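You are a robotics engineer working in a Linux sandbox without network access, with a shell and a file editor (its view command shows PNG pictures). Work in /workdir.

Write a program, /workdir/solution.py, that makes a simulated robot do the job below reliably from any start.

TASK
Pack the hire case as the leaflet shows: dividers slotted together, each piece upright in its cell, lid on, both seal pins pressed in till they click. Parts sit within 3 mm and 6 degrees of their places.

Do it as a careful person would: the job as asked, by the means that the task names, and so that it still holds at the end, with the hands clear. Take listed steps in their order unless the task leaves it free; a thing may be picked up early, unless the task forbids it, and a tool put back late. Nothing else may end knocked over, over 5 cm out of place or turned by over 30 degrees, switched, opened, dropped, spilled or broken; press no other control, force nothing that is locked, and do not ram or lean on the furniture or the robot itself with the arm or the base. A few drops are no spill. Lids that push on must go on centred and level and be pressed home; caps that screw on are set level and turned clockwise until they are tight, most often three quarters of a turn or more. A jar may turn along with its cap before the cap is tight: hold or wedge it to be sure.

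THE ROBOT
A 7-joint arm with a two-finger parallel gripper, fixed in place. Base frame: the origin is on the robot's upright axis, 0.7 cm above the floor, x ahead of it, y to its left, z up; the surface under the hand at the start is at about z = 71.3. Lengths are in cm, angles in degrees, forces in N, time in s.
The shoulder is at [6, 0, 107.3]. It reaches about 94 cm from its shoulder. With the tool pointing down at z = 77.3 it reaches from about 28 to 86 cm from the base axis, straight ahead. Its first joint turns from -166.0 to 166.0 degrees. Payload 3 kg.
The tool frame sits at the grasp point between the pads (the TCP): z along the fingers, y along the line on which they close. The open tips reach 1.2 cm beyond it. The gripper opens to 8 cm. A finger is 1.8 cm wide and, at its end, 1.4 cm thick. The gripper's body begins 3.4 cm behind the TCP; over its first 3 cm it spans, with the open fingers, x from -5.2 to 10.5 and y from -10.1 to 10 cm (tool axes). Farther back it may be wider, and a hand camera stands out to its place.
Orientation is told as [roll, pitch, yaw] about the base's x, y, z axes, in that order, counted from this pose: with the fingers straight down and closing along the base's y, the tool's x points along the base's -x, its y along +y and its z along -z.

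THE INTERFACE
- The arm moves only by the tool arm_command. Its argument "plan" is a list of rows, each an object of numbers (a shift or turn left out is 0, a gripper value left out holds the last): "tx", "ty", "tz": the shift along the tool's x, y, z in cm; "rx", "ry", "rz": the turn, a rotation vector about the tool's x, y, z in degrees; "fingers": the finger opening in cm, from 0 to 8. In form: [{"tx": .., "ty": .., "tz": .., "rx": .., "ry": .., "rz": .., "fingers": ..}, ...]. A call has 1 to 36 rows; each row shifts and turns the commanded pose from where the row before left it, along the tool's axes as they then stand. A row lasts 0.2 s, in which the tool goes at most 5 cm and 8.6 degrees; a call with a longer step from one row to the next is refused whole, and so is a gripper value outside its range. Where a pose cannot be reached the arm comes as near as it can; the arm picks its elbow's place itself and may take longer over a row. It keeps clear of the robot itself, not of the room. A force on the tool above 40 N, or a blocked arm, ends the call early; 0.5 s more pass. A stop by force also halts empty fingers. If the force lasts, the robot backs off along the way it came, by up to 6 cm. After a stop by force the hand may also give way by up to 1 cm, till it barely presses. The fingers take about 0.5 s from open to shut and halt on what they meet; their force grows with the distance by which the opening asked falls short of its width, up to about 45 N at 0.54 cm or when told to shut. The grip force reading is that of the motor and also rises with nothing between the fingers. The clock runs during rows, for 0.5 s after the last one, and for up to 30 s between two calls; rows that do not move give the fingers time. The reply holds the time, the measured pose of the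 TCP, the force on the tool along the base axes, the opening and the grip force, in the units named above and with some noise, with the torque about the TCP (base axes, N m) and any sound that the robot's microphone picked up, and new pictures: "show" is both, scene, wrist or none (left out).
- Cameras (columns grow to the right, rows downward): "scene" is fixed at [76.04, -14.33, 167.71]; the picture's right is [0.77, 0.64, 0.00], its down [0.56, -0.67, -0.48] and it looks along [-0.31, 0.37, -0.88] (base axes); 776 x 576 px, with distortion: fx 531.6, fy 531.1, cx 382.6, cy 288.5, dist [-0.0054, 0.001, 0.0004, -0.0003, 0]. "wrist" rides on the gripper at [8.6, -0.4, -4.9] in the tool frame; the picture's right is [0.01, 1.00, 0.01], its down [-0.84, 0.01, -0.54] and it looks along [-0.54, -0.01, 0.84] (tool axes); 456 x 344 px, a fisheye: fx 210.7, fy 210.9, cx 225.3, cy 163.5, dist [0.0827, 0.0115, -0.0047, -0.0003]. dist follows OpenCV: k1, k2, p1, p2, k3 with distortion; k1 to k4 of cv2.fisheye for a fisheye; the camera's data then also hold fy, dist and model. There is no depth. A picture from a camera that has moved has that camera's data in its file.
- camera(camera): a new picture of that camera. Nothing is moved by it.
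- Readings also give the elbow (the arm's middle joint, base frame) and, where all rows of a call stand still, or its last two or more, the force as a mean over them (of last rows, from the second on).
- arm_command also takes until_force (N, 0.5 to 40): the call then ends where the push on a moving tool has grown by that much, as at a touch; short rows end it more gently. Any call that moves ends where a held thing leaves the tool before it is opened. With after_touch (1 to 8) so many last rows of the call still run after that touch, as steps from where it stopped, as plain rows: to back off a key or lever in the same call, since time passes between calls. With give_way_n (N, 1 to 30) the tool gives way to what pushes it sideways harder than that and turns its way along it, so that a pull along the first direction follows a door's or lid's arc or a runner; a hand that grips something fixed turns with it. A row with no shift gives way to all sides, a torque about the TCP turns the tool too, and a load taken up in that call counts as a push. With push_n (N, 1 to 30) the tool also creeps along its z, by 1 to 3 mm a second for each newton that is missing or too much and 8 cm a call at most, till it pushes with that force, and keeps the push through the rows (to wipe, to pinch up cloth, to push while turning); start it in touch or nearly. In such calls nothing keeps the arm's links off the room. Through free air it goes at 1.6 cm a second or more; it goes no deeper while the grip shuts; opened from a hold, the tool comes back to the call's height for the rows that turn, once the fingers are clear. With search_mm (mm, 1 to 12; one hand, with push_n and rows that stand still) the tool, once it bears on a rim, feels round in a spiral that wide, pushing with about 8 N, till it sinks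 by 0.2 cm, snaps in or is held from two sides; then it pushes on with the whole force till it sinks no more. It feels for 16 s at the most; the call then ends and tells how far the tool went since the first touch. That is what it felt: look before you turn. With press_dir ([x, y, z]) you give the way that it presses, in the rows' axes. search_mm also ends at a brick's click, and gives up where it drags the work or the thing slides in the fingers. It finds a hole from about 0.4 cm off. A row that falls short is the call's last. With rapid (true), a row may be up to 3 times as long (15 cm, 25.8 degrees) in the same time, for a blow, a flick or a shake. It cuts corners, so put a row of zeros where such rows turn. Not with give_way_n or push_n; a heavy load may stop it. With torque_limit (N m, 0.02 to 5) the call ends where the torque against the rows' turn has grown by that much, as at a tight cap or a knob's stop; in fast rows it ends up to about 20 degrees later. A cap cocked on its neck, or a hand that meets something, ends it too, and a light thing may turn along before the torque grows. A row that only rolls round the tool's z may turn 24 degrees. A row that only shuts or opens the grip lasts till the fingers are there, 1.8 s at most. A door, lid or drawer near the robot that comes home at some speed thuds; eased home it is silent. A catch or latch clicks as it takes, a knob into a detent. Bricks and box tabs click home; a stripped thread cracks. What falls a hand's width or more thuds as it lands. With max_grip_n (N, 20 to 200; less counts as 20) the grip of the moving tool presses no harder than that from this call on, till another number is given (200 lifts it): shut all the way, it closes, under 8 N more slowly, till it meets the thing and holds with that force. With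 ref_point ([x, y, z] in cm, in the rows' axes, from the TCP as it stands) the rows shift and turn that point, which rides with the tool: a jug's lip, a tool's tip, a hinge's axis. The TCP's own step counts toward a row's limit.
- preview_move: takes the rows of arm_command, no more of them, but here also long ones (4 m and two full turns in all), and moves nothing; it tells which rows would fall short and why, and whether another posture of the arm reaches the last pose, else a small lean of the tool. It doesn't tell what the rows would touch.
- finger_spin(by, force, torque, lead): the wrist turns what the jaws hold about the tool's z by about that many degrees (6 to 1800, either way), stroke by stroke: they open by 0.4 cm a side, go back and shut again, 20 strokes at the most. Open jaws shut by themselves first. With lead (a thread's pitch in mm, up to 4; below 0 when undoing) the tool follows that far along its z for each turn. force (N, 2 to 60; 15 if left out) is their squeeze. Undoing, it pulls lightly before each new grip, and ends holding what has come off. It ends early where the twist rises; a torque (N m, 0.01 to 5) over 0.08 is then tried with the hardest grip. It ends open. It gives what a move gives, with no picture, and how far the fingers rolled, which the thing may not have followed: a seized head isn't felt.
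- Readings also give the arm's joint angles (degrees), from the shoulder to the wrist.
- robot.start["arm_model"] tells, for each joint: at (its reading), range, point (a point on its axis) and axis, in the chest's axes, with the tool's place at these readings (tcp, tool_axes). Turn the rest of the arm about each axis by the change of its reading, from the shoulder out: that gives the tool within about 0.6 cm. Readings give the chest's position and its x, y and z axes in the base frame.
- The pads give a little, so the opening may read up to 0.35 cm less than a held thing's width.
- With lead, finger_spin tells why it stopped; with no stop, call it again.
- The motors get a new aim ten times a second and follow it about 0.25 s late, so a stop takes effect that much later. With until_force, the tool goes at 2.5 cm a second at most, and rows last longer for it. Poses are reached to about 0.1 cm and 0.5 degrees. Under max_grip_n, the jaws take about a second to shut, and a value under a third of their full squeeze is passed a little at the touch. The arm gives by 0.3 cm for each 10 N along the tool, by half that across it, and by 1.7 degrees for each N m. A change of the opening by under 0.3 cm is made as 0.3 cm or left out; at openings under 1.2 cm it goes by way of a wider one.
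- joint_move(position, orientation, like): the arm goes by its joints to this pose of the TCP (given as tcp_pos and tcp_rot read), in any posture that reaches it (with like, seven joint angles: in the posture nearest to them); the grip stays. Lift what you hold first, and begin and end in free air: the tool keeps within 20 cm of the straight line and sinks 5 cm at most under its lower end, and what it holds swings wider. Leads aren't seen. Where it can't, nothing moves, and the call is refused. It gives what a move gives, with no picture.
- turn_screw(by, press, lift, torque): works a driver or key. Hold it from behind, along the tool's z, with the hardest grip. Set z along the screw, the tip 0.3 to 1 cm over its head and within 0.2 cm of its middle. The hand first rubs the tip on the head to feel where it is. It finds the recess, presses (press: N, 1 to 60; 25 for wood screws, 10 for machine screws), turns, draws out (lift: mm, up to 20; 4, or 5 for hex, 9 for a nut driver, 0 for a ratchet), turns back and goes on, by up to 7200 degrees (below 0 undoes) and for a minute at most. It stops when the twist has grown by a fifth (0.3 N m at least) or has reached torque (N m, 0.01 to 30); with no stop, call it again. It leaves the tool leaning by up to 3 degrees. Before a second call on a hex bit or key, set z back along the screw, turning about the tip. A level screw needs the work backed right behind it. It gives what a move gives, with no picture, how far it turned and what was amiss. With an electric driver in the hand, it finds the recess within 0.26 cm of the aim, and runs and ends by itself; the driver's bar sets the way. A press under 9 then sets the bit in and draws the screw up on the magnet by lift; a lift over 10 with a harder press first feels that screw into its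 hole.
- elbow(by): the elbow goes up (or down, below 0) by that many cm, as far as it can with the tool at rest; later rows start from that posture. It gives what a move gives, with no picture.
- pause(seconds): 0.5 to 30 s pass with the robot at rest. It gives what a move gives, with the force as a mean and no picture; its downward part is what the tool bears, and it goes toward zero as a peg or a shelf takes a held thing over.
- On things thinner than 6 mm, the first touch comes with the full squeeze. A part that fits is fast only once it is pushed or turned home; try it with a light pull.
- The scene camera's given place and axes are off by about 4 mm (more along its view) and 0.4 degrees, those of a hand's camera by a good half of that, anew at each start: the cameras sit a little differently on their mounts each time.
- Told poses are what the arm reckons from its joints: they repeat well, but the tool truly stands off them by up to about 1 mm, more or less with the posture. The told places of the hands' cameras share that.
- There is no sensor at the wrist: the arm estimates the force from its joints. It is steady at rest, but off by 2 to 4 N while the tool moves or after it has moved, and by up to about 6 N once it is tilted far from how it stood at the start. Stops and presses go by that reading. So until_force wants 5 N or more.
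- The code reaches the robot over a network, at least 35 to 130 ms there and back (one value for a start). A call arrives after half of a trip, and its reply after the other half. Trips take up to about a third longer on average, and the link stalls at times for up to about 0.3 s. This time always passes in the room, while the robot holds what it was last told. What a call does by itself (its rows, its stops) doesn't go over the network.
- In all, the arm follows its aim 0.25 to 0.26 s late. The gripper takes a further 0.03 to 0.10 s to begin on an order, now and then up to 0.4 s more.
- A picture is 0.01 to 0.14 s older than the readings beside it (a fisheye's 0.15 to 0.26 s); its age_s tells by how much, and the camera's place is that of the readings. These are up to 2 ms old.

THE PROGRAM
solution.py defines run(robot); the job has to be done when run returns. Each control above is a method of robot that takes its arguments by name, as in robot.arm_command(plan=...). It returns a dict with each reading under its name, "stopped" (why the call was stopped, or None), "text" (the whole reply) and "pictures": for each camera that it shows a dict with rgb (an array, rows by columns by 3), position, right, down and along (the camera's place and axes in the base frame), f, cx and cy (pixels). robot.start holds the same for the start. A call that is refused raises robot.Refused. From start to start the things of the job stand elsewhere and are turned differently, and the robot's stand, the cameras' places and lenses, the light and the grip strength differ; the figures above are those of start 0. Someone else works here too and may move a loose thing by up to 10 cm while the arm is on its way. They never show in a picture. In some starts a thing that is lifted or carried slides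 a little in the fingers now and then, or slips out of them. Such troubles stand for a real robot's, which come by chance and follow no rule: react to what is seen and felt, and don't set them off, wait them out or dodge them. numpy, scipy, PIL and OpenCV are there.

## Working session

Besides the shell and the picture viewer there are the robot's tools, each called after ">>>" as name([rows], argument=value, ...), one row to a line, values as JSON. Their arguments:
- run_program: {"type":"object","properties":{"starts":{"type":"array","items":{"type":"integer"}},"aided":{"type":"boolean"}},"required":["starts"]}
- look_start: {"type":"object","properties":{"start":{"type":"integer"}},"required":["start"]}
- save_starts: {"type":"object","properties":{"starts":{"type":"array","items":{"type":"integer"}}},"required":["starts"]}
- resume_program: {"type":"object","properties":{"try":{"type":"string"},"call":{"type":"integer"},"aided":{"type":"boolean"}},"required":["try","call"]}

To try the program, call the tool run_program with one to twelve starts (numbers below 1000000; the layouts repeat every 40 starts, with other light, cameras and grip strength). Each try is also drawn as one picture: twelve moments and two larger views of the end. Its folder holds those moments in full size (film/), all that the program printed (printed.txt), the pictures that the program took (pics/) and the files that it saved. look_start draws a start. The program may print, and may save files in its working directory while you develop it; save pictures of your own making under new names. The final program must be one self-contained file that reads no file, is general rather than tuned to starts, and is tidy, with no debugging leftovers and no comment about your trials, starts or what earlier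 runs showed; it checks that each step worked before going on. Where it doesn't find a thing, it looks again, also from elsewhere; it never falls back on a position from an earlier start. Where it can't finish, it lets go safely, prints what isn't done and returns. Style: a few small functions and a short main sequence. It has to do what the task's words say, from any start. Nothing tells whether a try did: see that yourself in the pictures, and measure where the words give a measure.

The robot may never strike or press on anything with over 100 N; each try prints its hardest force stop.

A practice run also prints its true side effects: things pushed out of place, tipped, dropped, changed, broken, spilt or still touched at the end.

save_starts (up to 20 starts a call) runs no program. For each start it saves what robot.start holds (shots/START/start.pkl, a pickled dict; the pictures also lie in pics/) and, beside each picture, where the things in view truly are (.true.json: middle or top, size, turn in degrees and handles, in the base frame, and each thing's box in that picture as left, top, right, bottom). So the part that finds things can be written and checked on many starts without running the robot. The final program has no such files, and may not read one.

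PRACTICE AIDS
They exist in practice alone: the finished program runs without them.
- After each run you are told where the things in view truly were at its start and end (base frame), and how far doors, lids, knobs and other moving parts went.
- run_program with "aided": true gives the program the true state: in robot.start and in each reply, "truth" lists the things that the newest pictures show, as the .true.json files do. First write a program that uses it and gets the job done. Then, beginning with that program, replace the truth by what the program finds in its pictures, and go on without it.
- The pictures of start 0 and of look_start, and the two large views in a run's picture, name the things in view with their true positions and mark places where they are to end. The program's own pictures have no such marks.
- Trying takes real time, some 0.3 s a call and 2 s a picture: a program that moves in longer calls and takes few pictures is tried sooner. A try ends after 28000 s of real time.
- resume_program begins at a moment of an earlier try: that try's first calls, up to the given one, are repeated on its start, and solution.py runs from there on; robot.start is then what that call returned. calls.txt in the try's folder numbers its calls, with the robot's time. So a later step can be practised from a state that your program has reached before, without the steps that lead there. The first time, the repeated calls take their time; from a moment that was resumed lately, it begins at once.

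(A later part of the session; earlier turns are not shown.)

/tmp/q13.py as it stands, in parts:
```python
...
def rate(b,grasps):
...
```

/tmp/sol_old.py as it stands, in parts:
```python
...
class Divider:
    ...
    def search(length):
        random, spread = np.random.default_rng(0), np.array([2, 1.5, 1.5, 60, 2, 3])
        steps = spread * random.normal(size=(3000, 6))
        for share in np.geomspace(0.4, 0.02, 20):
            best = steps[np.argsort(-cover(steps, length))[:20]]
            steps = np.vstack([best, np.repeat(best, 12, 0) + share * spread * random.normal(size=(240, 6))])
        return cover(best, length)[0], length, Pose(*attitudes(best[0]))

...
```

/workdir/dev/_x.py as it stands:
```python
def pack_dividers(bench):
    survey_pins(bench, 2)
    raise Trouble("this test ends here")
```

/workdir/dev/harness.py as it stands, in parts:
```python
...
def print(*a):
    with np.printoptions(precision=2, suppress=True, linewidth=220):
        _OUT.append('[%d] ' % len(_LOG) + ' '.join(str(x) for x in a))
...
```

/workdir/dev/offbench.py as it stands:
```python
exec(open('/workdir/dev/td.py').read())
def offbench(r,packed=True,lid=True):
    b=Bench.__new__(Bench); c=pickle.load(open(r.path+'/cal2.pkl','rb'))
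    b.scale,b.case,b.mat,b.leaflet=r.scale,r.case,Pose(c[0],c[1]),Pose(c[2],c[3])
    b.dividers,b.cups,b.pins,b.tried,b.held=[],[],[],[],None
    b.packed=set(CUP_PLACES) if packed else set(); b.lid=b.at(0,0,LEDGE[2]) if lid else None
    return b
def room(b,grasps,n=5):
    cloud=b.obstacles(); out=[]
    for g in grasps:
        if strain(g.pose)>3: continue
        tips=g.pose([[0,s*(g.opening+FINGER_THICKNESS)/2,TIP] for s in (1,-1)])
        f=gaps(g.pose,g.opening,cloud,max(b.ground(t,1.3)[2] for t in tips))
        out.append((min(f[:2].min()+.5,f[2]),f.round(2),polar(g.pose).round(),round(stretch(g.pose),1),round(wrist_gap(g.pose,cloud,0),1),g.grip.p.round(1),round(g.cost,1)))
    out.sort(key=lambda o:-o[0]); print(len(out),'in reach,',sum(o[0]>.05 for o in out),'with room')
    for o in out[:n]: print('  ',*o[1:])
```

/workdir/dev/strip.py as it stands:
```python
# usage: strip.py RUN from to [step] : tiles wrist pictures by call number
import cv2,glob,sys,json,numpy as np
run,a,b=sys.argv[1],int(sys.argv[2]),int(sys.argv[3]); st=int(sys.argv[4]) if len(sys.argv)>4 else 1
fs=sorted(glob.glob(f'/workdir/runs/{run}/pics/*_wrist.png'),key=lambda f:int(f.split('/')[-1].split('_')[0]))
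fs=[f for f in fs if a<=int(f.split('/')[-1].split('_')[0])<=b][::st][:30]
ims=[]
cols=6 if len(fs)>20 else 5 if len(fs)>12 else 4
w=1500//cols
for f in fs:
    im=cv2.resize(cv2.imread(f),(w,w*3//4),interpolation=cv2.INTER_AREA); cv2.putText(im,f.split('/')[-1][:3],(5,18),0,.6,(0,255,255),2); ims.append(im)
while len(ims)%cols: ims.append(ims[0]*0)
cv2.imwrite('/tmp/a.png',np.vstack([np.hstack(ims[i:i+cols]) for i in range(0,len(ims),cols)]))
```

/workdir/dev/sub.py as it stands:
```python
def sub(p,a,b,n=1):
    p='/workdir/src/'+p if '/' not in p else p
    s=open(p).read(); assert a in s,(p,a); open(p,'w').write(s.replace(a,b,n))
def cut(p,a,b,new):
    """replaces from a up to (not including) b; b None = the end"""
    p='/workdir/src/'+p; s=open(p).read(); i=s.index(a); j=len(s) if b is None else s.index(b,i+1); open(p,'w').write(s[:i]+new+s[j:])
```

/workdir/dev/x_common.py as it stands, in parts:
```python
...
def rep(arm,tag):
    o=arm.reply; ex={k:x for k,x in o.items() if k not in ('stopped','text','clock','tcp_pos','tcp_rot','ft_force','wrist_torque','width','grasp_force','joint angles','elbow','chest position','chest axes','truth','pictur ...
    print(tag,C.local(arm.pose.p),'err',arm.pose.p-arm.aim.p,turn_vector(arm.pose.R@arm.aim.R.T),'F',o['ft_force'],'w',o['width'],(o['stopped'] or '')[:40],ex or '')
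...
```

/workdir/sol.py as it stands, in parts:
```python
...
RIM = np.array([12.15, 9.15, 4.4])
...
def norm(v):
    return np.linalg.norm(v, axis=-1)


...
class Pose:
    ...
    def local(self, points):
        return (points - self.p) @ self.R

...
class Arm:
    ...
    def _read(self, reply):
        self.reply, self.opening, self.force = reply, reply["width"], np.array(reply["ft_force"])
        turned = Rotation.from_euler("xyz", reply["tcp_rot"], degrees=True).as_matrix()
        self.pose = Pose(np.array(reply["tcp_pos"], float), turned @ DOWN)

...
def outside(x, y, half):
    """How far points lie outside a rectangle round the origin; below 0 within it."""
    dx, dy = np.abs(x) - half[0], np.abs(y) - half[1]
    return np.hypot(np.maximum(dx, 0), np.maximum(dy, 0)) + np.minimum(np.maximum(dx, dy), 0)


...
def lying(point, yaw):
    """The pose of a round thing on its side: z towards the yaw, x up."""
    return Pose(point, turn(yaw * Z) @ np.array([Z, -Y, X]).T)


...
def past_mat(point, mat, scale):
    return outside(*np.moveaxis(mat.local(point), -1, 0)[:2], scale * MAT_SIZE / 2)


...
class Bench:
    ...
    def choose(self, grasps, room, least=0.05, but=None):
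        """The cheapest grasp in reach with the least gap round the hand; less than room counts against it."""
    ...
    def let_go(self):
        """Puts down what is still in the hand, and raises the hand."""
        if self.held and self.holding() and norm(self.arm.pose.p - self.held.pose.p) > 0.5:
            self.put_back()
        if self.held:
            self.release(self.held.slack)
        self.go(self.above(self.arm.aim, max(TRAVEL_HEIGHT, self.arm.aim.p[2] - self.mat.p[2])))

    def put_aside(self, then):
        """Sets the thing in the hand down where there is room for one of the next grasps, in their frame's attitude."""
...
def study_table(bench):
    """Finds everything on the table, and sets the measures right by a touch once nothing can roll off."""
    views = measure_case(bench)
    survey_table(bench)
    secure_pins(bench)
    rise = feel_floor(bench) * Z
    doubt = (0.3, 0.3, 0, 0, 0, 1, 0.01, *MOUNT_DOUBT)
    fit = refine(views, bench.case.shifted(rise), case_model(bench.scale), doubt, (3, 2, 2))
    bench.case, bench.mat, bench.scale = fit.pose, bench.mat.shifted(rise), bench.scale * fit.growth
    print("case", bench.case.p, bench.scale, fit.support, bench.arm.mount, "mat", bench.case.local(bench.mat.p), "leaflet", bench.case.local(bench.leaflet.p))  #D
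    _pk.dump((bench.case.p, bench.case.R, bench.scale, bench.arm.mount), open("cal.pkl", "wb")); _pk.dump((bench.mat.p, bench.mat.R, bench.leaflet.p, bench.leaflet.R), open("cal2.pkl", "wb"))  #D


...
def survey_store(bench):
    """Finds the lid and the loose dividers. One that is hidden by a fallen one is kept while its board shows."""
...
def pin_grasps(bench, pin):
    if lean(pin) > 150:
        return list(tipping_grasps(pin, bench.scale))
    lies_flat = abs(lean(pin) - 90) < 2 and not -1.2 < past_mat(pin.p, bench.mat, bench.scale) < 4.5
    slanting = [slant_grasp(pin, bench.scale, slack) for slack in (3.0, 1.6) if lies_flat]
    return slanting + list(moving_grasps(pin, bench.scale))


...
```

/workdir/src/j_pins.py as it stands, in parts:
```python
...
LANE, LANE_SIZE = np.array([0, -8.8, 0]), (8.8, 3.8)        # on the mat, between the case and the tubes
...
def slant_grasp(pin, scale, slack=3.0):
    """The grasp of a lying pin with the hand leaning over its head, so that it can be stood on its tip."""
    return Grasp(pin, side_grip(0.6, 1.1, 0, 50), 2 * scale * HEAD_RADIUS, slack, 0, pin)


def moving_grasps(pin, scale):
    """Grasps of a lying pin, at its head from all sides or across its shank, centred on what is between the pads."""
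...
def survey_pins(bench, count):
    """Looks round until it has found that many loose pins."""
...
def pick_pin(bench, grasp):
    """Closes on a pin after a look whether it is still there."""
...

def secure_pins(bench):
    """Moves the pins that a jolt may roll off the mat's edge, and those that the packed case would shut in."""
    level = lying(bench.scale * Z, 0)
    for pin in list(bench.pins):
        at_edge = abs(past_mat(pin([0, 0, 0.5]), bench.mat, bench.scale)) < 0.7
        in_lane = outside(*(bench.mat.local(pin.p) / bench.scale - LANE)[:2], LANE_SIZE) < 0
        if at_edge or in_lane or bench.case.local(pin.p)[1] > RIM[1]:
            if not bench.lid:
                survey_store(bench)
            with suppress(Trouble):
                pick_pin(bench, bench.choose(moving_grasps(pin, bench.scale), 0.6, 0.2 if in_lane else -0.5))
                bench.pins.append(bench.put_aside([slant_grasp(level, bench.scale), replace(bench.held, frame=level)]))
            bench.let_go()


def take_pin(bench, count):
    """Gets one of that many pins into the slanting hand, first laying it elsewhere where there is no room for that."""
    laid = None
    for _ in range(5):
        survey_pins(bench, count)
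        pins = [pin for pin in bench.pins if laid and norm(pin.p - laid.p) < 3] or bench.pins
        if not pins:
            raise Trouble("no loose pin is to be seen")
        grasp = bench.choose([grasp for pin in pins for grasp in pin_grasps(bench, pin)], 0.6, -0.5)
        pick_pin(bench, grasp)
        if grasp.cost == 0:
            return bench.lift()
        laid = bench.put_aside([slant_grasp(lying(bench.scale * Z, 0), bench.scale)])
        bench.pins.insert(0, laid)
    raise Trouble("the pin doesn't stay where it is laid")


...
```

>>> run_program(starts=[165,246,212,216,218,223,224,233,234,236], aided=true)

```text
start 165: the program ran to its end; ended at 180 s after 57 calls; force stops 0; side effects: none; picture: runs/079_start165/film.png
truly, at the start (base frame, cm): long divider middle [17.5, 59.8, 74.5], turned 136.0 degrees; long divider middle [19.3, 61.7, 74.5], turned 136.0 degrees; short divider middle [13.8, 52.0, 74.5], turned 130.0 degrees; short divider middle [13.9, 56.0, 74.5], turned -50.0 degrees; short divider middle [14.9, 59.2, 74.5], turned 133.0 degrees; shot glass middle [63.1, 34.7, 75.6], turned -172.0 degrees; shot glass middle [41.4, 25.1, 75.6], turned 41.0 degrees; shot glass middle [69.4, 42.7, 75.6], turned -135.0 degrees; shot glass middle [77.9, 17.7, 75.0], turned 139.0 degrees; votive glass middle [28.9, 36.2, 75.5], turned 45.0 degrees; votive glass middle [65.9, 24.5, 75.5], turned -29.0 degrees; votive glass middle [74.3, 36.5, 75.5], turned 157.0 degrees; votive glass middle [84.1, 28.1, 75.5], turned -85.0 degrees; sauce pot middle [66.0, 9.1, 75.4], turned 144.0 degrees; sauce pot middle [68.8, 17.6, 75.4], turned -39.0 degrees; sauce pot middle [74.3, 23.1, 75.4], turned 67.0 degrees
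truly, at the end (base frame, cm): long divider middle [17.5, 59.8, 74.5], turned 136.0 degrees; long divider middle [19.3, 61.7, 74.5], turned 136.0 degrees; short divider middle [13.8, 52.0, 74.5], turned 130.0 degrees; short divider middle [13.9, 56.0, 74.5], turned -50.0 degrees; short divider middle [14.9, 59.2, 74.5], turned 133.0 degrees; shot glass middle [63.1, 34.7, 75.6], turned -172.0 degrees; shot glass middle [41.4, 25.1, 75.6], turned 41.0 degrees; shot glass middle [69.4, 42.7, 75.6], turned -135.0 degrees; votive glass middle [28.9, 36.2, 75.5], turned 45.0 degrees; votive glass middle [65.9, 24.5, 75.5], turned -29.0 degrees; votive glass middle [74.3, 36.5, 75.5], turned 157.0 degrees; votive glass middle [84.1, 28.1, 75.5], turned -85.0 degrees; sauce pot middle [66.0, 9.1, 75.4], turned 144.0 degrees; sauce pot middle [68.8, 17.6, 75.4], turned -39.0 degrees; sauce pot middle [74.3, 23.1, 75.4], turned 67.0 degrees; sauce pot middle [55.4, 14.5, 75.4], turned 172.0 degrees
cpu 12 calls 58 pics 37

start 246: the program ran to its end; ended at 207 s after 61 calls; force stops 0; side effects: none; picture: runs/079_start246/film.png
truly, at the start (base frame, cm): long divider middle [7.5, 49.3, 74.0], turned 138.0 degrees; long divider middle [9.3, 51.3, 74.0], turned 138.0 degrees; short divider middle [0.7, 43.0, 74.0], turned 137.0 degrees; short divider middle [3.9, 45.3, 74.0], turned 138.0 degrees; short divider middle [5.7, 47.3, 74.0], turned 138.0 degrees; shot glass middle [41.4, 4.0, 74.8], turned -110.0 degrees; shot glass middle [55.4, 5.9, 75.1], turned -141.0 degrees; shot glass middle [70.3, 21.8, 75.1], turned 105.0 degrees; shot glass middle [58.5, 30.4, 75.1], turned 174.0 degrees; votive glass middle [59.6, -3.6, 74.7],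 turned 58.0 degrees; votive glass middle [29.3, 19.8, 75.0], turned 11.0 degrees; votive glass middle [68.7, 10.3, 75.0], turned -4.0 degrees; votive glass middle [36.9, 13.7, 75.0], turned 72.0 degrees; sauce pot middle [70.1, 28.9, 74.6], turned -170.0 degrees; sauce pot middle [48.2, -1.7, 74.7], turned 64.0 degrees; sauce pot middle [54.9, 21.9, 74.9], turned -122.0 degrees
truly, at the end (base frame, cm): long divider middle [7.5, 49.3, 74.0], turned 138.0 degrees; long divider middle [9.3, 51.3, 74.0], turned 138.0 degrees; short divider middle [0.7, 43.0, 74.0], turned 137.0 degrees; short divider middle [3.9, 45.3, 74.0], turned 138.0 degrees; short divider middle [5.7, 47.3, 74.0], turned 138.0 degrees; shot glass middle [41.4, 4.0, 74.8], turned -110.0 degrees; shot glass middle [55.4, 5.9, 75.1], turned -141.0 degrees; shot glass middle [70.3, 21.8, 75.1], turned 105.0 degrees; shot glass middle [58.5, 30.4, 75.1], turned 174.0 degrees; votive glass middle [59.6, -3.6, 74.7], turned 58.0 degrees; votive glass middle [29.3, 19.8, 75.0], turned 11.0 degrees; votive glass middle [68.7, 10.3, 75.0], turned -4.0 degrees; votive glass middle [36.9, 13.7, 75.0], turned 72.0 degrees; sauce pot middle [70.1, 28.9, 74.6], turned -170.0 degrees; sauce pot middle [48.2, -1.7, 74.7], turned 64.0 degrees; sauce pot middle [54.9, 21.9, 74.9], turned -122.0 degrees
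cpu 12 calls 62 pics 41

start 212: the program ran to its end; ended at 219 s after 64 calls; force stops 0; side effects: none; picture: runs/079_start212/film.png
truly, at the start (base frame, cm): long divider middle [30.5, 53.8, 73.7], turned 132.0 degrees; long divider middle [32.5, 54.8, 73.7], turned 129.0 degrees; short divider middle [23.9, 49.9, 73.7], turned -52.0 degrees; short divider middle [26.6, 50.3, 73.7], turned 132.0 degrees; short divider middle [29.0, 50.9, 73.7], turned 129.0 degrees; shot glass middle [88.0, 28.9, 74.6], turned -138.0 degrees; shot glass middle [77.0, 5.5, 74.8], turned 114.0 degrees; shot glass middle [89.7, 20.3, 74.8], turned -114.0 degrees; shot glass middle [81.8, 15.6, 74.8], turned 160.0 degrees; votive glass middle [85.7, 9.0, 74.7], turned -144.0 degrees; votive glass middle [43.5, 27.1, 74.7], turned 25.0 degrees; votive glass middle [70.5, 12.1, 74.7], turned -149.0 degrees; votive glass middle [72.8, 22.8, 74.7], turned 110.0 degrees; sauce pot middle [53.4, 15.4, 74.6], turned -5.0 degrees; sauce pot middle [65.8, 7.1, 74.6], turned -76.0 degrees; sauce pot middle [62.5, 13.1, 74.6], turned 150.0 degrees
truly, at the end (base frame, cm): long divider middle [30.5, 53.8, 73.7], turned 132.0 degrees; long divider middle [32.5, 54.8, 73.7], turned 129.0 degrees; short divider middle [23.9, 49.9, 73.7], turned -52.0 degrees; short divider middle [26.6, 50.3, 73.7], turned 132.0 degrees; short divider middle [29.0, 50.9, 73.7], turned 129.0 degrees; shot glass middle [88.0, 28.9, 74.6], turned -138.0 degrees; shot glass middle [77.0, 5.5, 74.8], turned 114.0 degrees; shot glass middle [89.7, 20.3, 74.8], turned -114.0 degrees; shot glass middle [81.8, 15.6, 74.8], turned 160.0 degrees; votive glass middle [85.7, 9.0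, 74.7], turned -144.0 degrees; votive glass middle [43.5, 27.1, 74.7], turned 25.0 degrees; votive glass middle [70.5, 12.1, 74.7], turned -149.0 degrees; votive glass middle [72.8, 22.8, 74.7], turned 110.0 degrees; sauce pot middle [53.4, 15.4, 74.6], turned -5.0 degrees; sauce pot middle [65.8, 7.1, 74.6], turned -76.0 degrees; sauce pot middle [62.5, 13.1, 74.6], turned 150.0 degrees
cpu 13 calls 65 pics 44

start 216: the program ran to its end; ended at 223 s after 64 calls; force stops 0; side effects: none; picture: runs/079_start216/film.png
truly, at the start (base frame, cm): long divider middle [23.2, 48.5, 74.9], turned 131.0 degrees; long divider middle [25.3, 49.3, 74.9], turned 134.0 degrees; short divider middle [17.4, 41.9, 74.9], turned -48.0 degrees; short divider middle [19.4, 45.2, 74.9], turned 131.0 degrees; short divider middle [21.3, 46.8, 74.9], turned 131.0 degrees; shot glass middle [76.7, 1.9, 75.6], turned -175.0 degrees; shot glass middle [34.5, 18.4, 75.6], turned -178.0 degrees; shot glass middle [50.5, -0.4, 75.6], turned -40.0 degrees; shot glass middle [74.0, 18.3, 75.9], turned -83.0 degrees; votive glass middle [66.8, -2.2, 75.8], turned 14.0 degrees; votive glass middle [52.8, 10.6, 75.8], turned 3.0 degrees; votive glass middle [65.0, 3.1, 75.8], turned 33.0 degrees; votive glass middle [65.4, 20.0, 75.8], turned -173.0 degrees; sauce pot middle [83.8, 5.6, 75.2], turned -111.0 degrees; sauce pot middle [58.3, -9.2, 75.2], turned -66.0 degrees; sauce pot middle [86.9, 13.1, 75.5], turned -48.0 degrees
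truly, at the end (base frame, cm): long divider middle [23.2, 48.5, 74.9], turned 131.0 degrees; long divider middle [25.3, 49.3, 74.9], turned 134.0 degrees; short divider middle [17.4, 41.9, 74.9], turned -48.0 degrees; short divider middle [19.4, 45.2, 74.9], turned 131.0 degrees; short divider middle [21.3, 46.8, 74.9], turned 131.0 degrees; shot glass middle [76.7, 1.9, 75.6], turned -175.0 degrees; shot glass middle [34.5, 18.4, 75.6], turned -178.0 degrees; shot glass middle [50.5, -0.4, 75.6], turned -40.0 degrees; shot glass middle [74.0, 18.3, 75.9], turned -83.0 degrees; votive glass middle [66.8, -2.2, 75.8], turned 14.0 degrees; votive glass middle [52.8, 10.6, 75.8], turned 3.0 degrees; votive glass middle [65.0, 3.1, 75.8], turned 33.0 degrees; votive glass middle [65.4, 20.0, 75.8], turned -173.0 degrees; sauce pot middle [83.8, 5.6, 75.2], turned -111.0 degrees; sauce pot middle [58.3, -9.2, 75.2], turned -66.0 degrees; sauce pot middle [86.9, 13.0, 75.5], turned -49.0 degrees
cpu 13 calls 65 pics 44

start 218: the program ran to its end; ended at 304 s after 82 calls; force stops 0; side effects: none; picture: runs/079_start218/film.png
truly, at the start (base frame, cm): long divider middle [42.3, 25.4, 74.1], turned 91.0 degrees; long divider middle [44.8, 25.5, 74.1], turned 91.0 degrees; short divider middle [34.6, 25.2, 74.1], turned -89.0 degrees; short divider middle [37.2, 25.3, 74.1], turned -95.0 degrees; short divider middle [39.6, 24.4, 74.1], turned 84.0 degrees; shot glass middle [41.9, -35.7, 75.2], turned 18.0 degrees; shot glass middle [57.1, -33.2, 75.2], turned 144.0 degrees; shot glass middle [69.7, -42.6, 74.9], turned 164.0 degrees; shot glass middle [39.9, -8.7, 75.2], turned 125.0 degrees; votive glass middle [57.5, -24.9, 75.1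], turned 108.0 degrees; votive glass middle [32.8, -9.3, 74.9], turned 177.0 degrees; votive glass middle [35.1, -46.6, 74.5], turned -160.0 degrees; votive glass middle [69.4, -35.3, 74.8], turned 32.0 degrees; sauce pot middle [33.4, -24.9, 74.8], turned 46.0 degrees; sauce pot middle [45.5, -24.6, 75.0], turned 47.0 degrees; sauce pot middle [37.9, 8.5, 75.0], turned 84.0 degrees
truly, at the end (base frame, cm): long divider middle [42.3, 25.4, 74.1], turned 91.0 degrees; long divider middle [44.8, 25.5, 74.1], turned 91.0 degrees; short divider middle [34.6, 25.2, 74.1], turned -89.0 degrees; short divider middle [37.2, 25.3, 74.1], turned -95.0 degrees; short divider middle [39.6, 24.4, 74.1], turned 84.0 degrees; shot glass middle [41.9, -35.7, 75.2], turned 18.0 degrees; shot glass middle [57.1, -33.2, 75.2], turned 144.0 degrees; shot glass middle [69.7, -42.6, 74.9], turned 164.0 degrees; shot glass middle [39.9, -8.7, 75.2], turned 125.0 degrees; votive glass middle [57.5, -24.9, 75.1], turned 108.0 degrees; votive glass middle [32.8, -9.3, 74.9], turned 177.0 degrees; votive glass middle [35.1, -46.6, 74.5], turned -160.0 degrees; votive glass middle [69.4, -35.3, 74.8], turned 32.0 degrees; sauce pot middle [33.4, -24.9, 74.8], turned 46.0 degrees; sauce pot middle [45.5, -24.6, 75.0], turned 47.0 degrees; sauce pot middle [37.9, 8.5, 75.0], turned 84.0 degrees
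cpu 20 calls 83 pics 62

start 223: the program ran to its end; ended at 188 s after 57 calls; force stops 0; side effects: none; picture: runs/079_start223/film.png
truly, at the start (base frame, cm): long divider middle [29.3, 46.6, 75.1], turned 133.0 degrees; long divider middle [32.5, 48.6, 75.1], turned 134.0 degrees; short divider middle [24.1, 40.8, 75.1], turned 126.0 degrees; short divider middle [25.5, 43.1, 75.1], turned 133.0 degrees; short divider middle [27.4, 44.8, 75.1], turned 133.0 degrees; shot glass middle [40.6, 17.6, 75.8], turned 133.0 degrees; shot glass middle [70.6, -13.4, 75.6], turned -138.0 degrees; shot glass middle [79.6, 2.7, 76.1], turned 143.0 degrees; shot glass middle [63.7, 0.8, 76.1], turned -2.0 degrees; votive glass middle [64.5, 12.4, 76.0], turned -73.0 degrees; votive glass middle [77.5, -7.1, 75.5], turned 21.0 degrees; votive glass middle [92.4, 15.6, 75.8], turned -164.0 degrees; votive glass middle [51.7, 16.1, 76.0], turned 82.0 degrees; sauce pot middle [82.3, 22.8, 75.9], turned 159.0 degrees; sauce pot middle [76.8, 9.7, 75.9], turned -49.0 degrees; sauce pot middle [52.8, 9.5, 75.9], turned 23.0 degrees
truly, at the end (base frame, cm): long divider middle [29.3, 46.6, 75.1], turned 133.0 degrees; long divider middle [32.5, 48.6, 75.1], turned 134.0 degrees; short divider middle [24.1, 40.8, 75.1], turned 126.0 degrees; short divider middle [25.5, 43.1, 75.1], turned 133.0 degrees; short divider middle [27.4, 44.8, 75.1], turned 133.0 degrees; shot glass middle [40.6, 17.6, 75.8], turned 133.0 degrees; shot glass middle [79.6, 2.7, 76.1], turned 143.0 degrees; votive glass middle [64.5, 12.4, 76.0], turned -73.0 degrees; votive glass middle [92.4, 15.6, 75.8], turned -164.0 degrees; votive glass middle [51.7, 16.1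, 76.0], turned 82.0 degrees; sauce pot middle [82.3, 22.8, 75.9], turned 159.0 degrees; sauce pot middle [76.8, 9.7, 75.9], turned -49.0 degrees; sauce pot middle [52.8, 9.5, 75.9], turned 23.0 degrees; sauce pot middle [84.4, 10.2, 75.9], turned -25.0 degrees; case lid middle [41.0, 64.4, 76.1], turned 71.0 degrees; seal pin middle [35.8, 22.7, 73.7], turned -125.0 degrees
cpu 16 calls 58 pics 37

start 224: the program ran to its end; ended at 222 s after 61 calls; force stops 0; side effects: none; picture: runs/079_start224/film.png
truly, at the start (base frame, cm): long divider middle [39.1, 39.5, 74.4], turned 98.0 degrees; long divider middle [40.7, 40.7, 74.4], turned 97.0 degrees; short divider middle [29.9, 37.4, 74.4], turned 90.0 degrees; short divider middle [32.7, 39.7, 74.4], turned -83.0 degrees; short divider middle [35.4, 40.0, 74.4], turned 97.0 degrees; shot glass middle [37.4, -10.6, 75.5], turned 29.0 degrees; shot glass middle [41.1, -1.6, 75.5], turned -42.0 degrees; shot glass middle [65.8, 14.2, 75.5], turned -51.0 degrees; shot glass middle [66.6, -28.6, 75.5], turned 175.0 degrees; votive glass middle [37.7, -22.1, 75.4], turned -69.0 degrees; votive glass middle [68.9, -12.6, 75.4], turned 42.0 degrees; votive glass middle [34.9, -2.9, 75.4], turned 76.0 degrees; votive glass middle [57.8, -20.2, 75.4], turned 50.0 degrees; sauce pot middle [47.9, -13.1, 75.3], turned -58.0 degrees; sauce pot middle [55.9, -32.0, 75.0], turned 32.0 degrees; sauce pot middle [42.2, -29.4, 75.3], turned 62.0 degrees
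truly, at the end (base frame, cm): long divider middle [39.1, 39.5, 74.4], turned 98.0 degrees; long divider middle [40.7, 40.7, 74.4], turned 97.0 degrees; short divider middle [29.9, 37.4, 74.4], turned 90.0 degrees; short divider middle [32.7, 39.7, 74.4], turned -83.0 degrees; short divider middle [35.4, 40.0, 74.4], turned 97.0 degrees; shot glass middle [37.4, -10.6, 75.5], turned 29.0 degrees; shot glass middle [41.1, -1.6, 75.5], turned -42.0 degrees; shot glass middle [65.8, 14.2, 75.5], turned -51.0 degrees; shot glass middle [66.6, -28.6, 75.5], turned 175.0 degrees; votive glass middle [37.7, -22.1, 75.4], turned -69.0 degrees; votive glass middle [68.9, -12.6, 75.4], turned 42.0 degrees; votive glass middle [34.9, -2.9, 75.4], turned 76.0 degrees; votive glass middle [57.8, -20.2, 75.4], turned 50.0 degrees; sauce pot middle [47.9, -13.1, 75.3], turned -58.0 degrees; case lid middle [52.9, 40.4, 75.5], turned 97.0 degrees; seal pin middle [42.5, -11.0, 73.5], turned -55.0 degrees
cpu 14 calls 62 pics 45

start 233: the program ran to its end; ended at 182 s after 57 calls; force stops 0; side effects: none; picture: runs/079_start233/film.png
truly, at the start (base frame, cm): long divider middle [9.6, 55.5, 75.2], turned 137.0 degrees; long divider middle [12.0, 58.2, 75.2], turned 138.0 degrees; short divider middle [3.9, 49.3, 75.2], turned 136.0 degrees; short divider middle [6.2, 51.9, 75.2], turned 137.0 degrees; short divider middle [7.9, 53.7, 75.2], turned 137.0 degrees; shot glass middle [45.8, 6.0, 76.0], turned -101.0 degrees; shot glass middle [46.8, 13.9, 76.3], turned -140.0 degrees; shot glass middle [47.6, 25.1, 76.3], turned 36.0 degrees; shot glass middle [69.6, 32.6, 76.1], turned 36.0 degrees; votive glass middle [35.1, 25.4, 76.2],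 turned -7.0 degrees; votive glass middle [55.0, 28.1, 76.2], turned -11.0 degrees; votive glass middle [41.0, 17.7, 76.2], turned -15.0 degrees; votive glass middle [64.9, 38.4, 75.6], turned 137.0 degrees; sauce pot middle [58.7, 3.5, 75.5], turned 12.0 degrees; sauce pot middle [63.0, 12.1, 75.9], turned 78.0 degrees; sauce pot middle [70.7, 15.8, 75.5], turned -9.0 degrees
truly, at the end (base frame, cm): long divider middle [9.6, 55.5, 75.2], turned 137.0 degrees; long divider middle [12.0, 58.2, 75.2], turned 138.0 degrees; short divider middle [3.9, 49.3, 75.2], turned 136.0 degrees; short divider middle [6.2, 51.9, 75.2], turned 137.0 degrees; short divider middle [7.9, 53.7, 75.2], turned 137.0 degrees; shot glass middle [45.8, 6.0, 76.0], turned -101.0 degrees; shot glass middle [46.8, 13.9, 76.3], turned -140.0 degrees; shot glass middle [47.6, 25.1, 76.3], turned 36.0 degrees; shot glass middle [69.6, 32.6, 76.1], turned 36.0 degrees; votive glass middle [35.1, 25.4, 76.2], turned -7.0 degrees; votive glass middle [55.0, 28.1, 76.2], turned -11.0 degrees; votive glass middle [41.0, 17.7, 76.2], turned -15.0 degrees; votive glass middle [64.9, 38.4, 75.6], turned 137.0 degrees; sauce pot middle [63.0, 12.1, 75.9], turned 78.0 degrees; sauce pot middle [70.7, 15.8, 75.5], turned -9.0 degrees; sauce pot middle [78.1, 24.1, 75.5], turned 3.0 degrees
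cpu 13 calls 58 pics 37

start 234: the program ran to its end; ended at 278 s after 73 calls; force stops 0; side effects: none; picture: runs/079_start234/film.png
truly, at the start (base frame, cm): long divider middle [20.8, 56.4, 74.8], turned 141.0 degrees; long divider middle [22.4, 58.4, 74.8], turned 141.0 degrees; short divider middle [15.4, 48.9, 74.8], turned 141.0 degrees; short divider middle [17.5, 50.9, 74.8], turned 142.0 degrees; short divider middle [20.0, 52.5, 74.8], turned 141.0 degrees; shot glass middle [63.2, 25.0, 75.8], turned -69.0 degrees; shot glass middle [51.5, 26.1, 75.8], turned -159.0 degrees; shot glass middle [68.0, 30.5, 75.8], turned -160.0 degrees; shot glass middle [78.5, 42.9, 75.6], turned 73.0 degrees; votive glass middle [74.8, 6.7, 75.4], turned 26.0 degrees; votive glass middle [63.1, 11.4, 75.7], turned 179.0 degrees; votive glass middle [44.0, 27.9, 75.7], turned -2.0 degrees; votive glass middle [56.0, 17.9, 75.7], turned -136.0 degrees; sauce pot middle [81.2, 18.8, 75.7], turned 34.0 degrees; sauce pot middle [73.3, 19.8, 75.7], turned 37.0 degrees; sauce pot middle [87.4, 23.3, 75.4], turned 137.0 degrees
truly, at the end (base frame, cm): long divider middle [20.8, 56.4, 74.8], turned 141.0 degrees; long divider middle [22.4, 58.4, 74.8], turned 141.0 degrees; short divider middle [15.4, 48.9, 74.8], turned 141.0 degrees; short divider middle [17.5, 50.9, 74.8], turned 142.0 degrees; short divider middle [20.0, 52.5, 74.8], turned 141.0 degrees; shot glass middle [63.2, 25.0, 75.8], turned -69.0 degrees; shot glass middle [51.5, 26.1, 75.8], turned -159.0 degrees; shot glass middle [68.0, 30.5, 75.8], turned -160.0 degrees; shot glass middle [78.5, 42.9, 75.6], turned 73.0 degrees; votive glass middle [74.8, 6.7, 75.4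], turned 26.0 degrees; votive glass middle [63.1, 11.4, 75.7], turned 179.0 degrees; votive glass middle [44.0, 27.9, 75.7], turned -2.0 degrees; votive glass middle [56.0, 17.9, 75.7], turned -136.0 degrees; sauce pot middle [81.2, 18.8, 75.7], turned 34.0 degrees; sauce pot middle [73.3, 19.8, 75.7], turned 37.0 degrees; sauce pot middle [87.4, 23.3, 75.4], turned 137.0 degrees
cpu 15 calls 74 pics 53

start 236: the program ran to its end; ended at 174 s after 50 calls; force stops 0; side effects: none; picture: runs/079_start236/film.png
truly, at the start (base frame, cm): long divider middle [25.5, 57.3, 74.5], turned 135.0 degrees; long divider middle [27.3, 59.1, 74.5], turned 136.0 degrees; short divider middle [17.8, 53.0, 74.5], turned 139.0 degrees; short divider middle [23.1, 51.4, 74.5], turned 133.0 degrees; short divider middle [23.6, 55.5, 74.5], turned 136.0 degrees; shot glass middle [56.8, 23.5, 75.6], turned -83.0 degrees; shot glass middle [82.1, 11.6, 75.0], turned -21.0 degrees; shot glass middle [72.1, 2.4, 75.0], turned 47.0 degrees; shot glass middle [78.1, 27.9, 75.6], turned -40.0 degrees; votive glass middle [74.4, 15.3, 75.5], turned -136.0 degrees; votive glass middle [75.7, 35.5, 75.5], turned -100.0 degrees; votive glass middle [46.7, 24.0, 75.5], turned 2.0 degrees; votive glass middle [88.0, 17.5, 74.9], turned -128.0 degrees; sauce pot middle [70.4, 10.2, 75.4], turned -140.0 degrees; sauce pot middle [70.3, 29.4, 75.4], turned 113.0 degrees; sauce pot middle [70.9, 22.3, 75.4], turned -103.0 degrees
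truly, at the end (base frame, cm): long divider middle [25.5, 57.3, 74.5], turned 135.0 degrees; long divider middle [27.3, 59.1, 74.5], turned 136.0 degrees; short divider middle [17.8, 53.0, 74.5], turned 139.0 degrees; short divider middle [23.1, 51.4, 74.5], turned 133.0 degrees; short divider middle [23.6, 55.5, 74.5], turned 136.0 degrees; shot glass middle [56.8, 23.5, 75.6], turned -83.0 degrees; shot glass middle [82.1, 11.6, 75.0], turned -21.0 degrees; shot glass middle [72.1, 2.4, 75.0], turned 47.0 degrees; shot glass middle [78.1, 27.9, 75.6], turned -40.0 degrees; votive glass middle [74.4, 15.3, 75.5], turned -136.0 degrees; votive glass middle [75.7, 35.5, 75.5], turned -100.0 degrees; votive glass middle [46.7, 24.0, 75.5], turned 2.0 degrees; votive glass middle [88.0, 17.5, 74.9], turned -128.0 degrees; sauce pot middle [70.4, 10.2, 75.4], turned -140.0 degrees; sauce pot middle [70.3, 29.4, 75.4], turned 113.0 degrees; sauce pot middle [70.9, 22.3, 75.4], turned -103.0 degrees
cpu 13 calls 51 pics 37
```

```bash
cd /workdir && for d in runs/079_*; do echo "== $d"; grep "pin \|grasp\|aside\|missed\|TROUBLE\|floor\|drawn\|Error" $d/out.txt | cut -c1-150; done
```

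```text
== runs/079_start165
[22] pin [  7.   -12.84   1.  ] 61 90 1.0
[24] pin [ -9.88 -13.26   1.  ] -53 90 0.97
[33]   grasp [0.5 0.  0.6] [60. 51. 74. 23.  0. -0.] 2.1 1.6 2.0 relook [ 0.    0.   -0.02] 0.95
[38]   aside [ 21.38 -11.81   1.  ] [ 25.  55.  74. 110.   0.   0.]
[50] floor 0.1273319258785648 [-0.3, -0.6, 0.7]
[54] pin [ 21.39 -12.     1.  ] 0 90 1.0
[56] pin [  7.12 -12.84   1.  ] 61 90 1.0
== runs/079_start212
[22] pin [ -4.39 -18.75   1.05] -81 108 0.26
[24] pin [  3.07 -14.01   1.02] -6 90 0.98
[26] pin [  8.14 -23.     0.66] 1 87 0.93
[35]   grasp [ 0.53  0.   -0.38] [31. 53. 73.  5. -0.  4.] 3.9 1.6 3.7 relook [ 0.   -0.1  -0.04] 0.92
[40]   aside [-14.9  -15.63   1.02] [51. 51. 73. 82. -4.  1.]
[52] floor 0.03459352656120984 [-1.6, 0.3, 3.1]
[56] pin [ -3.84 -20.58   1.44] -93 76 0.42
[58] pin [  8.1  -23.02   0.6 ] 0 89 0.85
[61] pin [ -1.21 -20.59   1.14] -128 91 0.31
[63] pin [-14.87 -15.65   1.01] 89 90 0.83
== runs/079_start216
[22] pin [ 12.31 -13.5    0.98] -60 90 0.97
[24] pin [ -9.71 -14.16   0.98] 43 90 0.98
[33]   grasp [ 0.5   0.   -0.37] [49. 42. 75. 35.  0. -0.] 3.8 1.6 3.5 relook [ 0.   -0.06 -0.03] 0.85
[38]   aside [-14.65 -15.07   0.98] [ 55.  42.  74. 166.   0.   0.]
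[50] floor -0.08680386365793424 [0.3, -1.4, 0.2]
[54] pin [ 17.91 -12.47   0.97] 33 90 0.31
[56] pin [ 18.36 -11.86   0.97] -114 90 0.25
[58] pin [ 18.63 -12.48   0.97] 144 90 0.4
[60] pin [ 12.3  -13.52   0.97] -60 90 0.94
[63] pin [-14.76 -14.99   0.97] 179 90 0.98
== runs/079_start218
[22] pin [  5.13 -20.45   0.54] -52 99 0.43
[24] pin [ -1.56 -12.03   0.98] 171 90 0.77
[26] pin [  3.92 -22.53   0.09] -63 99 0.48
[29] pin [  5.7  -22.7    0.34] -129 100 0.41
[31] pin [  4.42 -23.12   0.49] -40 87 0.42
[43] pin [-7.82 14.36  0.4 ] 127 92 0.87
[52]   grasp [ 1.08  0.22 -0.23] [-5. 37. 74. 12. -4. 20.] 3.9 1.6 6.8 relook [0.   0.02 0.02] 0.73
[60]   grasp [ 0.53 -0.01  0.58] [ 4. 63. 73. 20.  1. -4.] 2.3 1.6 3.2 relook [-0.    0.03  0.02] 0.97
[63]   missed 0.84 None [-1.2 -0.6  0.2]
[70] floor -0.10702972004645517 [-0.3, -1.5, 0.4]
[74] pin [-0.42 13.91  0.47] -158 90 0.98
[76] pin [ 4.19 23.76  0.38] 85 90 0.18
[79] pin [  3.48 -22.47   0.36] -61 88 0.45
[81] pin [ -1.49 -11.99   0.98] 172 90 0.87
== runs/079_start223
[22] pin [ -2.34 -13.22   0.98] -173 90 0.76
[24] pin [ -7.91 -22.95   0.45] -167 91 0.87
[33]   grasp [ 0.53 -0.1   0.5 ] [ 33.  48.  75. -28.  -2.  -4.] 2.7 0.8 5.2 relook [ 0.   -0.04 -0.01] 0.72
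[38]   aside [-14.55 -15.16   0.98] [ 46.  45.  75. 101.   4.   1.]
[50] floor -0.023395263341186023 [1.1, -0.5, -0.6]
[54] pin [-14.85 -15.26   0.98] -20 90 0.99
[56] pin [ -7.96 -22.91   0.35] -167 91 0.91
== runs/079_start224
[22] pin [ -6.84 -12.75   1.03] -31 90 0.95
[25] pin [ 20.07 -13.57   1.03] 119 90 0.99
[34]   grasp [ 0.53  0.23 -0.24] [ 26.  38.  74. -34.  -2.  -3.] 4.1 1.6 4.2 relook [0.   0.04 0.04] 1.0
[39]   aside [-15.17 -15.76   1.03] [38. 38. 74. 74.  4. -1.]
[47] floor -0.4286847691433451 [1.8, 0.7, 0.4]
[51] pin [ 20.1  -13.52   1.02] 119 90 1.0
[53] pin [ 31.88 -19.93   0.82] -97 90 0.4
[55] pin [ 31.77 -19.96   0.97] -92 101 0.4
[57] pin [32.57  0.65  1.02] -62 90 0.34
[60] pin [-15.87 -16.82   1.02] 50 90 1.0
== runs/079_start233
[22] pin [ -9.17 -13.58   0.96] 41 90 0.99
[24] pin [ -5.39 -25.33   0.36] -171 90 0.94
[33]   grasp [ 0.5  -0.   -0.36] [68. 43. 75. 19.  0. -0.] 3.7 1.6 3.5 relook [ 0.   -0.04 -0.05] 0.9
[38]   aside [-14.32 -14.9    0.96] [ 75.  44.  75. -28.   0.   0.]
[50] floor -0.01879292323947368 [1.7, 0.1, -0.3]
[54] pin [-14.29 -14.8    0.96] 1 90 1.0
[56] pin [ -5.36 -25.35   0.36] -171 90 0.9
== runs/079_start234
[22] pin [-10.6  -16.55   1.01] 26 90 1.0
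[24] pin [  3.63 -18.94   1.01] 82 90 0.33
[26] pin [  4.55 -19.29   1.  ] 68 86 0.31
[28] pin [  6.54 -18.99   1.45] -25 97 0.32
[31] pin [ 21.68 -20.22   1.22] 7 84 0.36
[33] pin [ 32.01 -19.48   1.43] -54 69 0.36
[35] pin [  4.56 -18.56   1.01] 83 90 0.33
[37] pin [ 22.41 -19.35   1.38] -47 95 0.36
[40] pin [ -8.08 -20.26   1.18] 69 88 0.92
[49]   grasp [ 0.53  0.22 -0.24] [56. 48. 74. 36.  2. -3.] 4.0 1.6 4.2 relook [ 0.   -0.06 -0.01] 1.0
[54]   aside [-14.99 -15.61   1.01] [60. 50. 74. 95.  4.  0.]
[66] floor -0.08205697375717591 [0.7, 0.9, 1.0]
[70] pin [-15.01 -15.52   1.01] 91 90 0.98
[72] pin [ -7.94 -20.3    1.04] 69 88 0.96
== runs/079_start236
[22] pin [ -2.84 -14.2    1.  ] -76 90 0.95
[24] pin [ -8.32 -19.63   1.07] -3 90 0.94
[33]   grasp [ 0.53 -0.   -1.3 ] [45. 53. 74. 15.  1. -4.] 0.8 1.6 4.2 relook [ 0.   -0.02 -0.06] 0.82
[36]   missed 0.26 None [ 0.  -0.8  0.2]
[43] floor -0.08032139837156649 [0.3, 0.0, 1.4]
[47] pin [  5.34 -13.07   0.99] -165 90 0.91
[49] pin [ -8.27 -19.51   1.07] -3 90 0.97
== runs/079_start246
[22] pin [  5.59 -18.56   1.03] -40 90 0.2
[24] pin [  5.72 -18.89   1.04] -74 82 0.31
[26] pin [ -9.65 -15.81   1.03] -46 90 0.95
[28] pin [-16.97 -24.77   0.43] -57 90 0.95
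[37]   grasp [ 0.5 -0.   0.6] [64. 35. 74. 29.  0. -0.] 2.1 1.6 2.0 relook [ 0.    0.04 -0.03] 1.0
[42]   aside [-15.21 -15.72   1.03] [72. 38. 74. 96.  0.  0.]
[54] floor -0.10303084504529636 [-1.2, 0.4, 1.1]
[58] pin [-17.   -24.79   0.43] -57 90 0.97
[60] pin [-15.24 -15.45   1.03] 31 90 0.98
```

```bash
cd /workdir && cat > /tmp/q20.py <<'E'
src=open('/tmp/q13.py').read(); exec(src[:src.index('def one')])
r=Run('079_start218')
for i in range(51,57):
    n,kw,o,st=r.L[i]
    if 'tcp_pos' in o: print(i,st.split('secure_pins')[-1],r.case.local(np.array(o['tcp_pos'])).round(2),o['ft_force'],o['wrist_torque'],o['width'],o['stopped'])
print([l for l in open(r.path+'/out.txt') if '] cups' in l][0][:600])
for n in (165,212,216,223,224,233,234,246):
    r=Run('079_start%d'%n); b=offbench(r); t=open(r.path+'/out.txt').read(); a=np.array(re.search(r'aside \[(.*?)\]',t).group(1).split(),float)
    for m in re.finditer(r'\] pin \[(.*?)\] (-?\d+) (\d+) ([\d.]+)',t[t.index('] floor'):]):
        p=np.array(m.group(1).split(),float)
        if norm(p-a)<2: pin=lying(r.case(p),float(m.group(2))+r.case.yaw); b.pins=[pin]; print(n,p,m.group(2),rate(b,pin_grasps(b,pin)))
E
python3 /tmp/q20.py; python3 dev/strip.py 079_start218 50 60 1
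```

```text
51 /pick_pin/look_from/go/follow/_command [ -1.19 -11.9   10.18] [-0.6, -0.2, -0.3] [0.2, -0.06, -0.1] 5.49 None
52 /pick_pin/take/reach/lower/feel/follow/_command [ -1.25 -11.83   4.26] [-0.3, -0.1, -0.5] [-0.11, -0.05, 0.04] 5.49 None
53 /pick_pin/take/reach/lower/feel/follow/_command [ -1.2  -11.84   2.17] [0.6, 0.5, -0.7] [-0.06, 0.16, -0.26] 5.49 None
54 /pick_pin/take/close/close_on/grip/_command [ -1.2  -11.84   2.18] [0.6, 0.5, -0.8] [-0.05, 0.15, -0.24] 3.75 None
55 /let_go/release/grip/_command [ -1.2  -11.84   2.19] [0.6, 0.4, -0.7] [-0.03, 0.16, -0.25] 5.55 None
56 /let_go/release/shift/follow/_command [ -1.23 -11.89   5.21] [-1.4, -0.9, -2.8] [0.08, 0.03, -0.11] 5.55 None
[19] cups [('vo', 21.0, 2.5, 0, 0.78), ('vo', 4.7, -21.2, 13, 0.69), ('vo', 31.6, 13.4, 11, 0.68), ('vo', 42.1, -20.5, 0, 0.64), ('sa', 20.4, -9.5, 0, 0.88), ('sa', -13.0, -16.3, 0, 0.8), ('sa', 36.0, 5.0, 0, 0.78), ('sa', 20.3, -20.8, 17, 0.73), ('sh', 29.3, 1.8, 0, 0.6), ('sh', 31.4, -13.6, 0, 0.5), ('sh', 39.0, 13.7, 10, 0.49), ('sh', 4.4, -14.8, 0, 0.45)]

165 [ 21.39 -12.     1.  ] 0 c  0.3 f[0.6, 0.6, 2.8] tube 9.00 w2.1 s3.0 lean 50
212 [-14.87 -15.65   1.01] 89 c  2.6 f[0.8, 0.8, 0.6] tube 3.81 w2.1 s1.6 lean  7
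216 [-14.76 -14.99   0.97] 179 c  2.7 f[0.8, 0.8, 0.6] tube 7.61 w2.0 s1.6 lean 12
223 [-14.85 -15.26   0.98] -20 c  3.7 f[0.8, 0.8, 0.8] tube 3.33 w3.8 s1.6 lean  0
224 [-15.87 -16.82   1.02] 50 c  2.3 f[0.8, 0.8, 1.0] tube 4.86 w2.1 s1.6 lean  0
233 [-14.29 -14.8    0.96] 1 c  3.1 f[0.6, 0.6, 0.5] tube 6.04 w2.0 s1.6 lean 19
234 [-15.01 -15.52   1.01] 91 c  2.7 f[0.8, 0.8, 1.0] tube 3.83 w2.1 s1.6 lean 12
246 [-15.24 -15.45   1.03] 31 c  2.7 f[0.8, 0.8, 0.6] tube 5.13 w2.1 s1.6 lean  7
```

View /tmp/a.png

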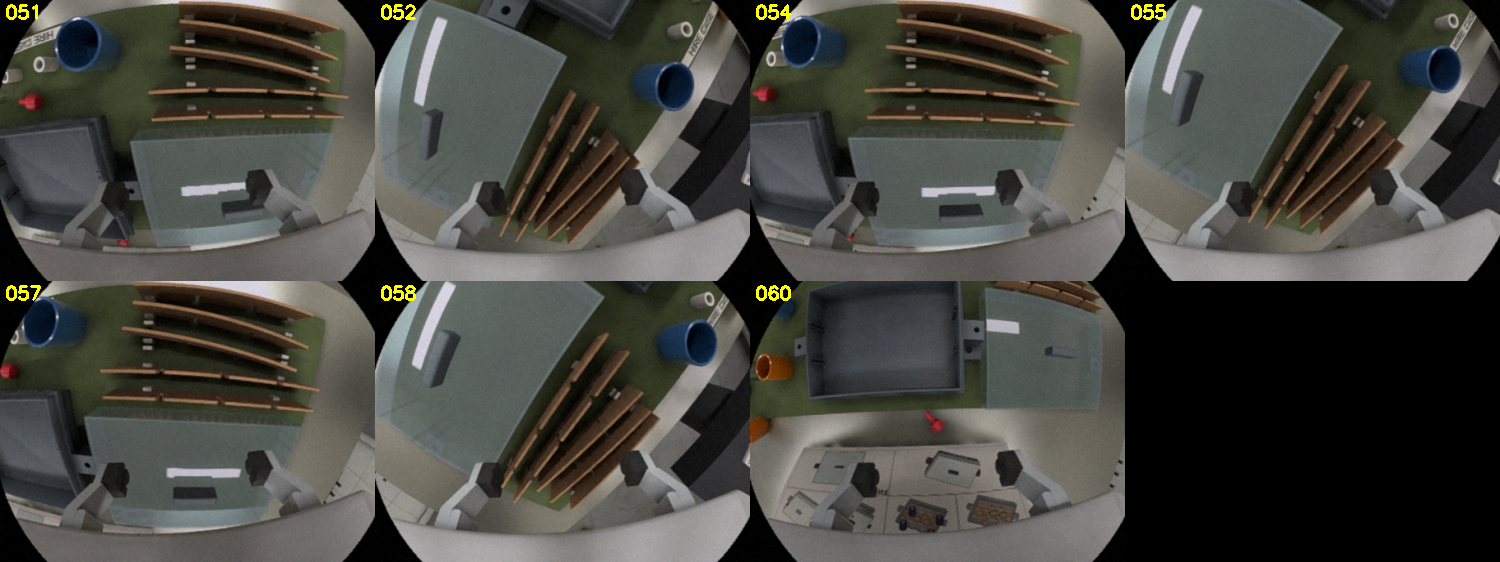

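```bash
cd /workdir && python3 - <<'E'
exec(open('dev/sub.py').read())
cut('j_pins.py','def secure_pins(bench):','def take_pin(','''def is_exposed(bench, pin):
    """Whether a jolt may roll a pin off the mat's edge, or the packed case would shut it off."""
    return abs(past_mat(pin([0, 0, 0.5]), bench.mat, bench.scale)) < 0.7 or bench.case.local(pin.p)[1] > RIM[1]


def is_in_lane(bench, pin):
    x, y, _ = bench.mat.local(pin.p) / bench.scale - LANE
    return outside(x, y, LANE_SIZE) < 0


def secure_pins(bench):
    """Lays badly placed pins in the open; one in the lane only where the fingers pass the tubes freely."""
    level = lying(bench.scale * Z, 0)
    for _ in range(4):
        exposed = [pin for pin in bench.pins if is_exposed(bench, pin)]
        pins = exposed or [pin for pin in bench.pins if is_in_lane(bench, pin)]
        if pins and not bench.lid:
            survey_store(bench)
        grasps = [grasp for pin in pins for grasp in moving_grasps(pin, bench.scale)]
        try:
            grasp = bench.choose(grasps, 0.6, -0.5 if exposed else 0.2)
        except NoRoom:
            return
        try:
            pick_pin(bench, grasp)
            bench.pins.append(bench.put_aside([slant_grasp(level, bench.scale), replace(bench.held, frame=level)]))
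        except Trouble:
            bench.let_go()
            survey_pins(bench, 2)


''')
E
dev/mk.sh dev/_x.py dev/harness.py
```

```text
(no output)
```

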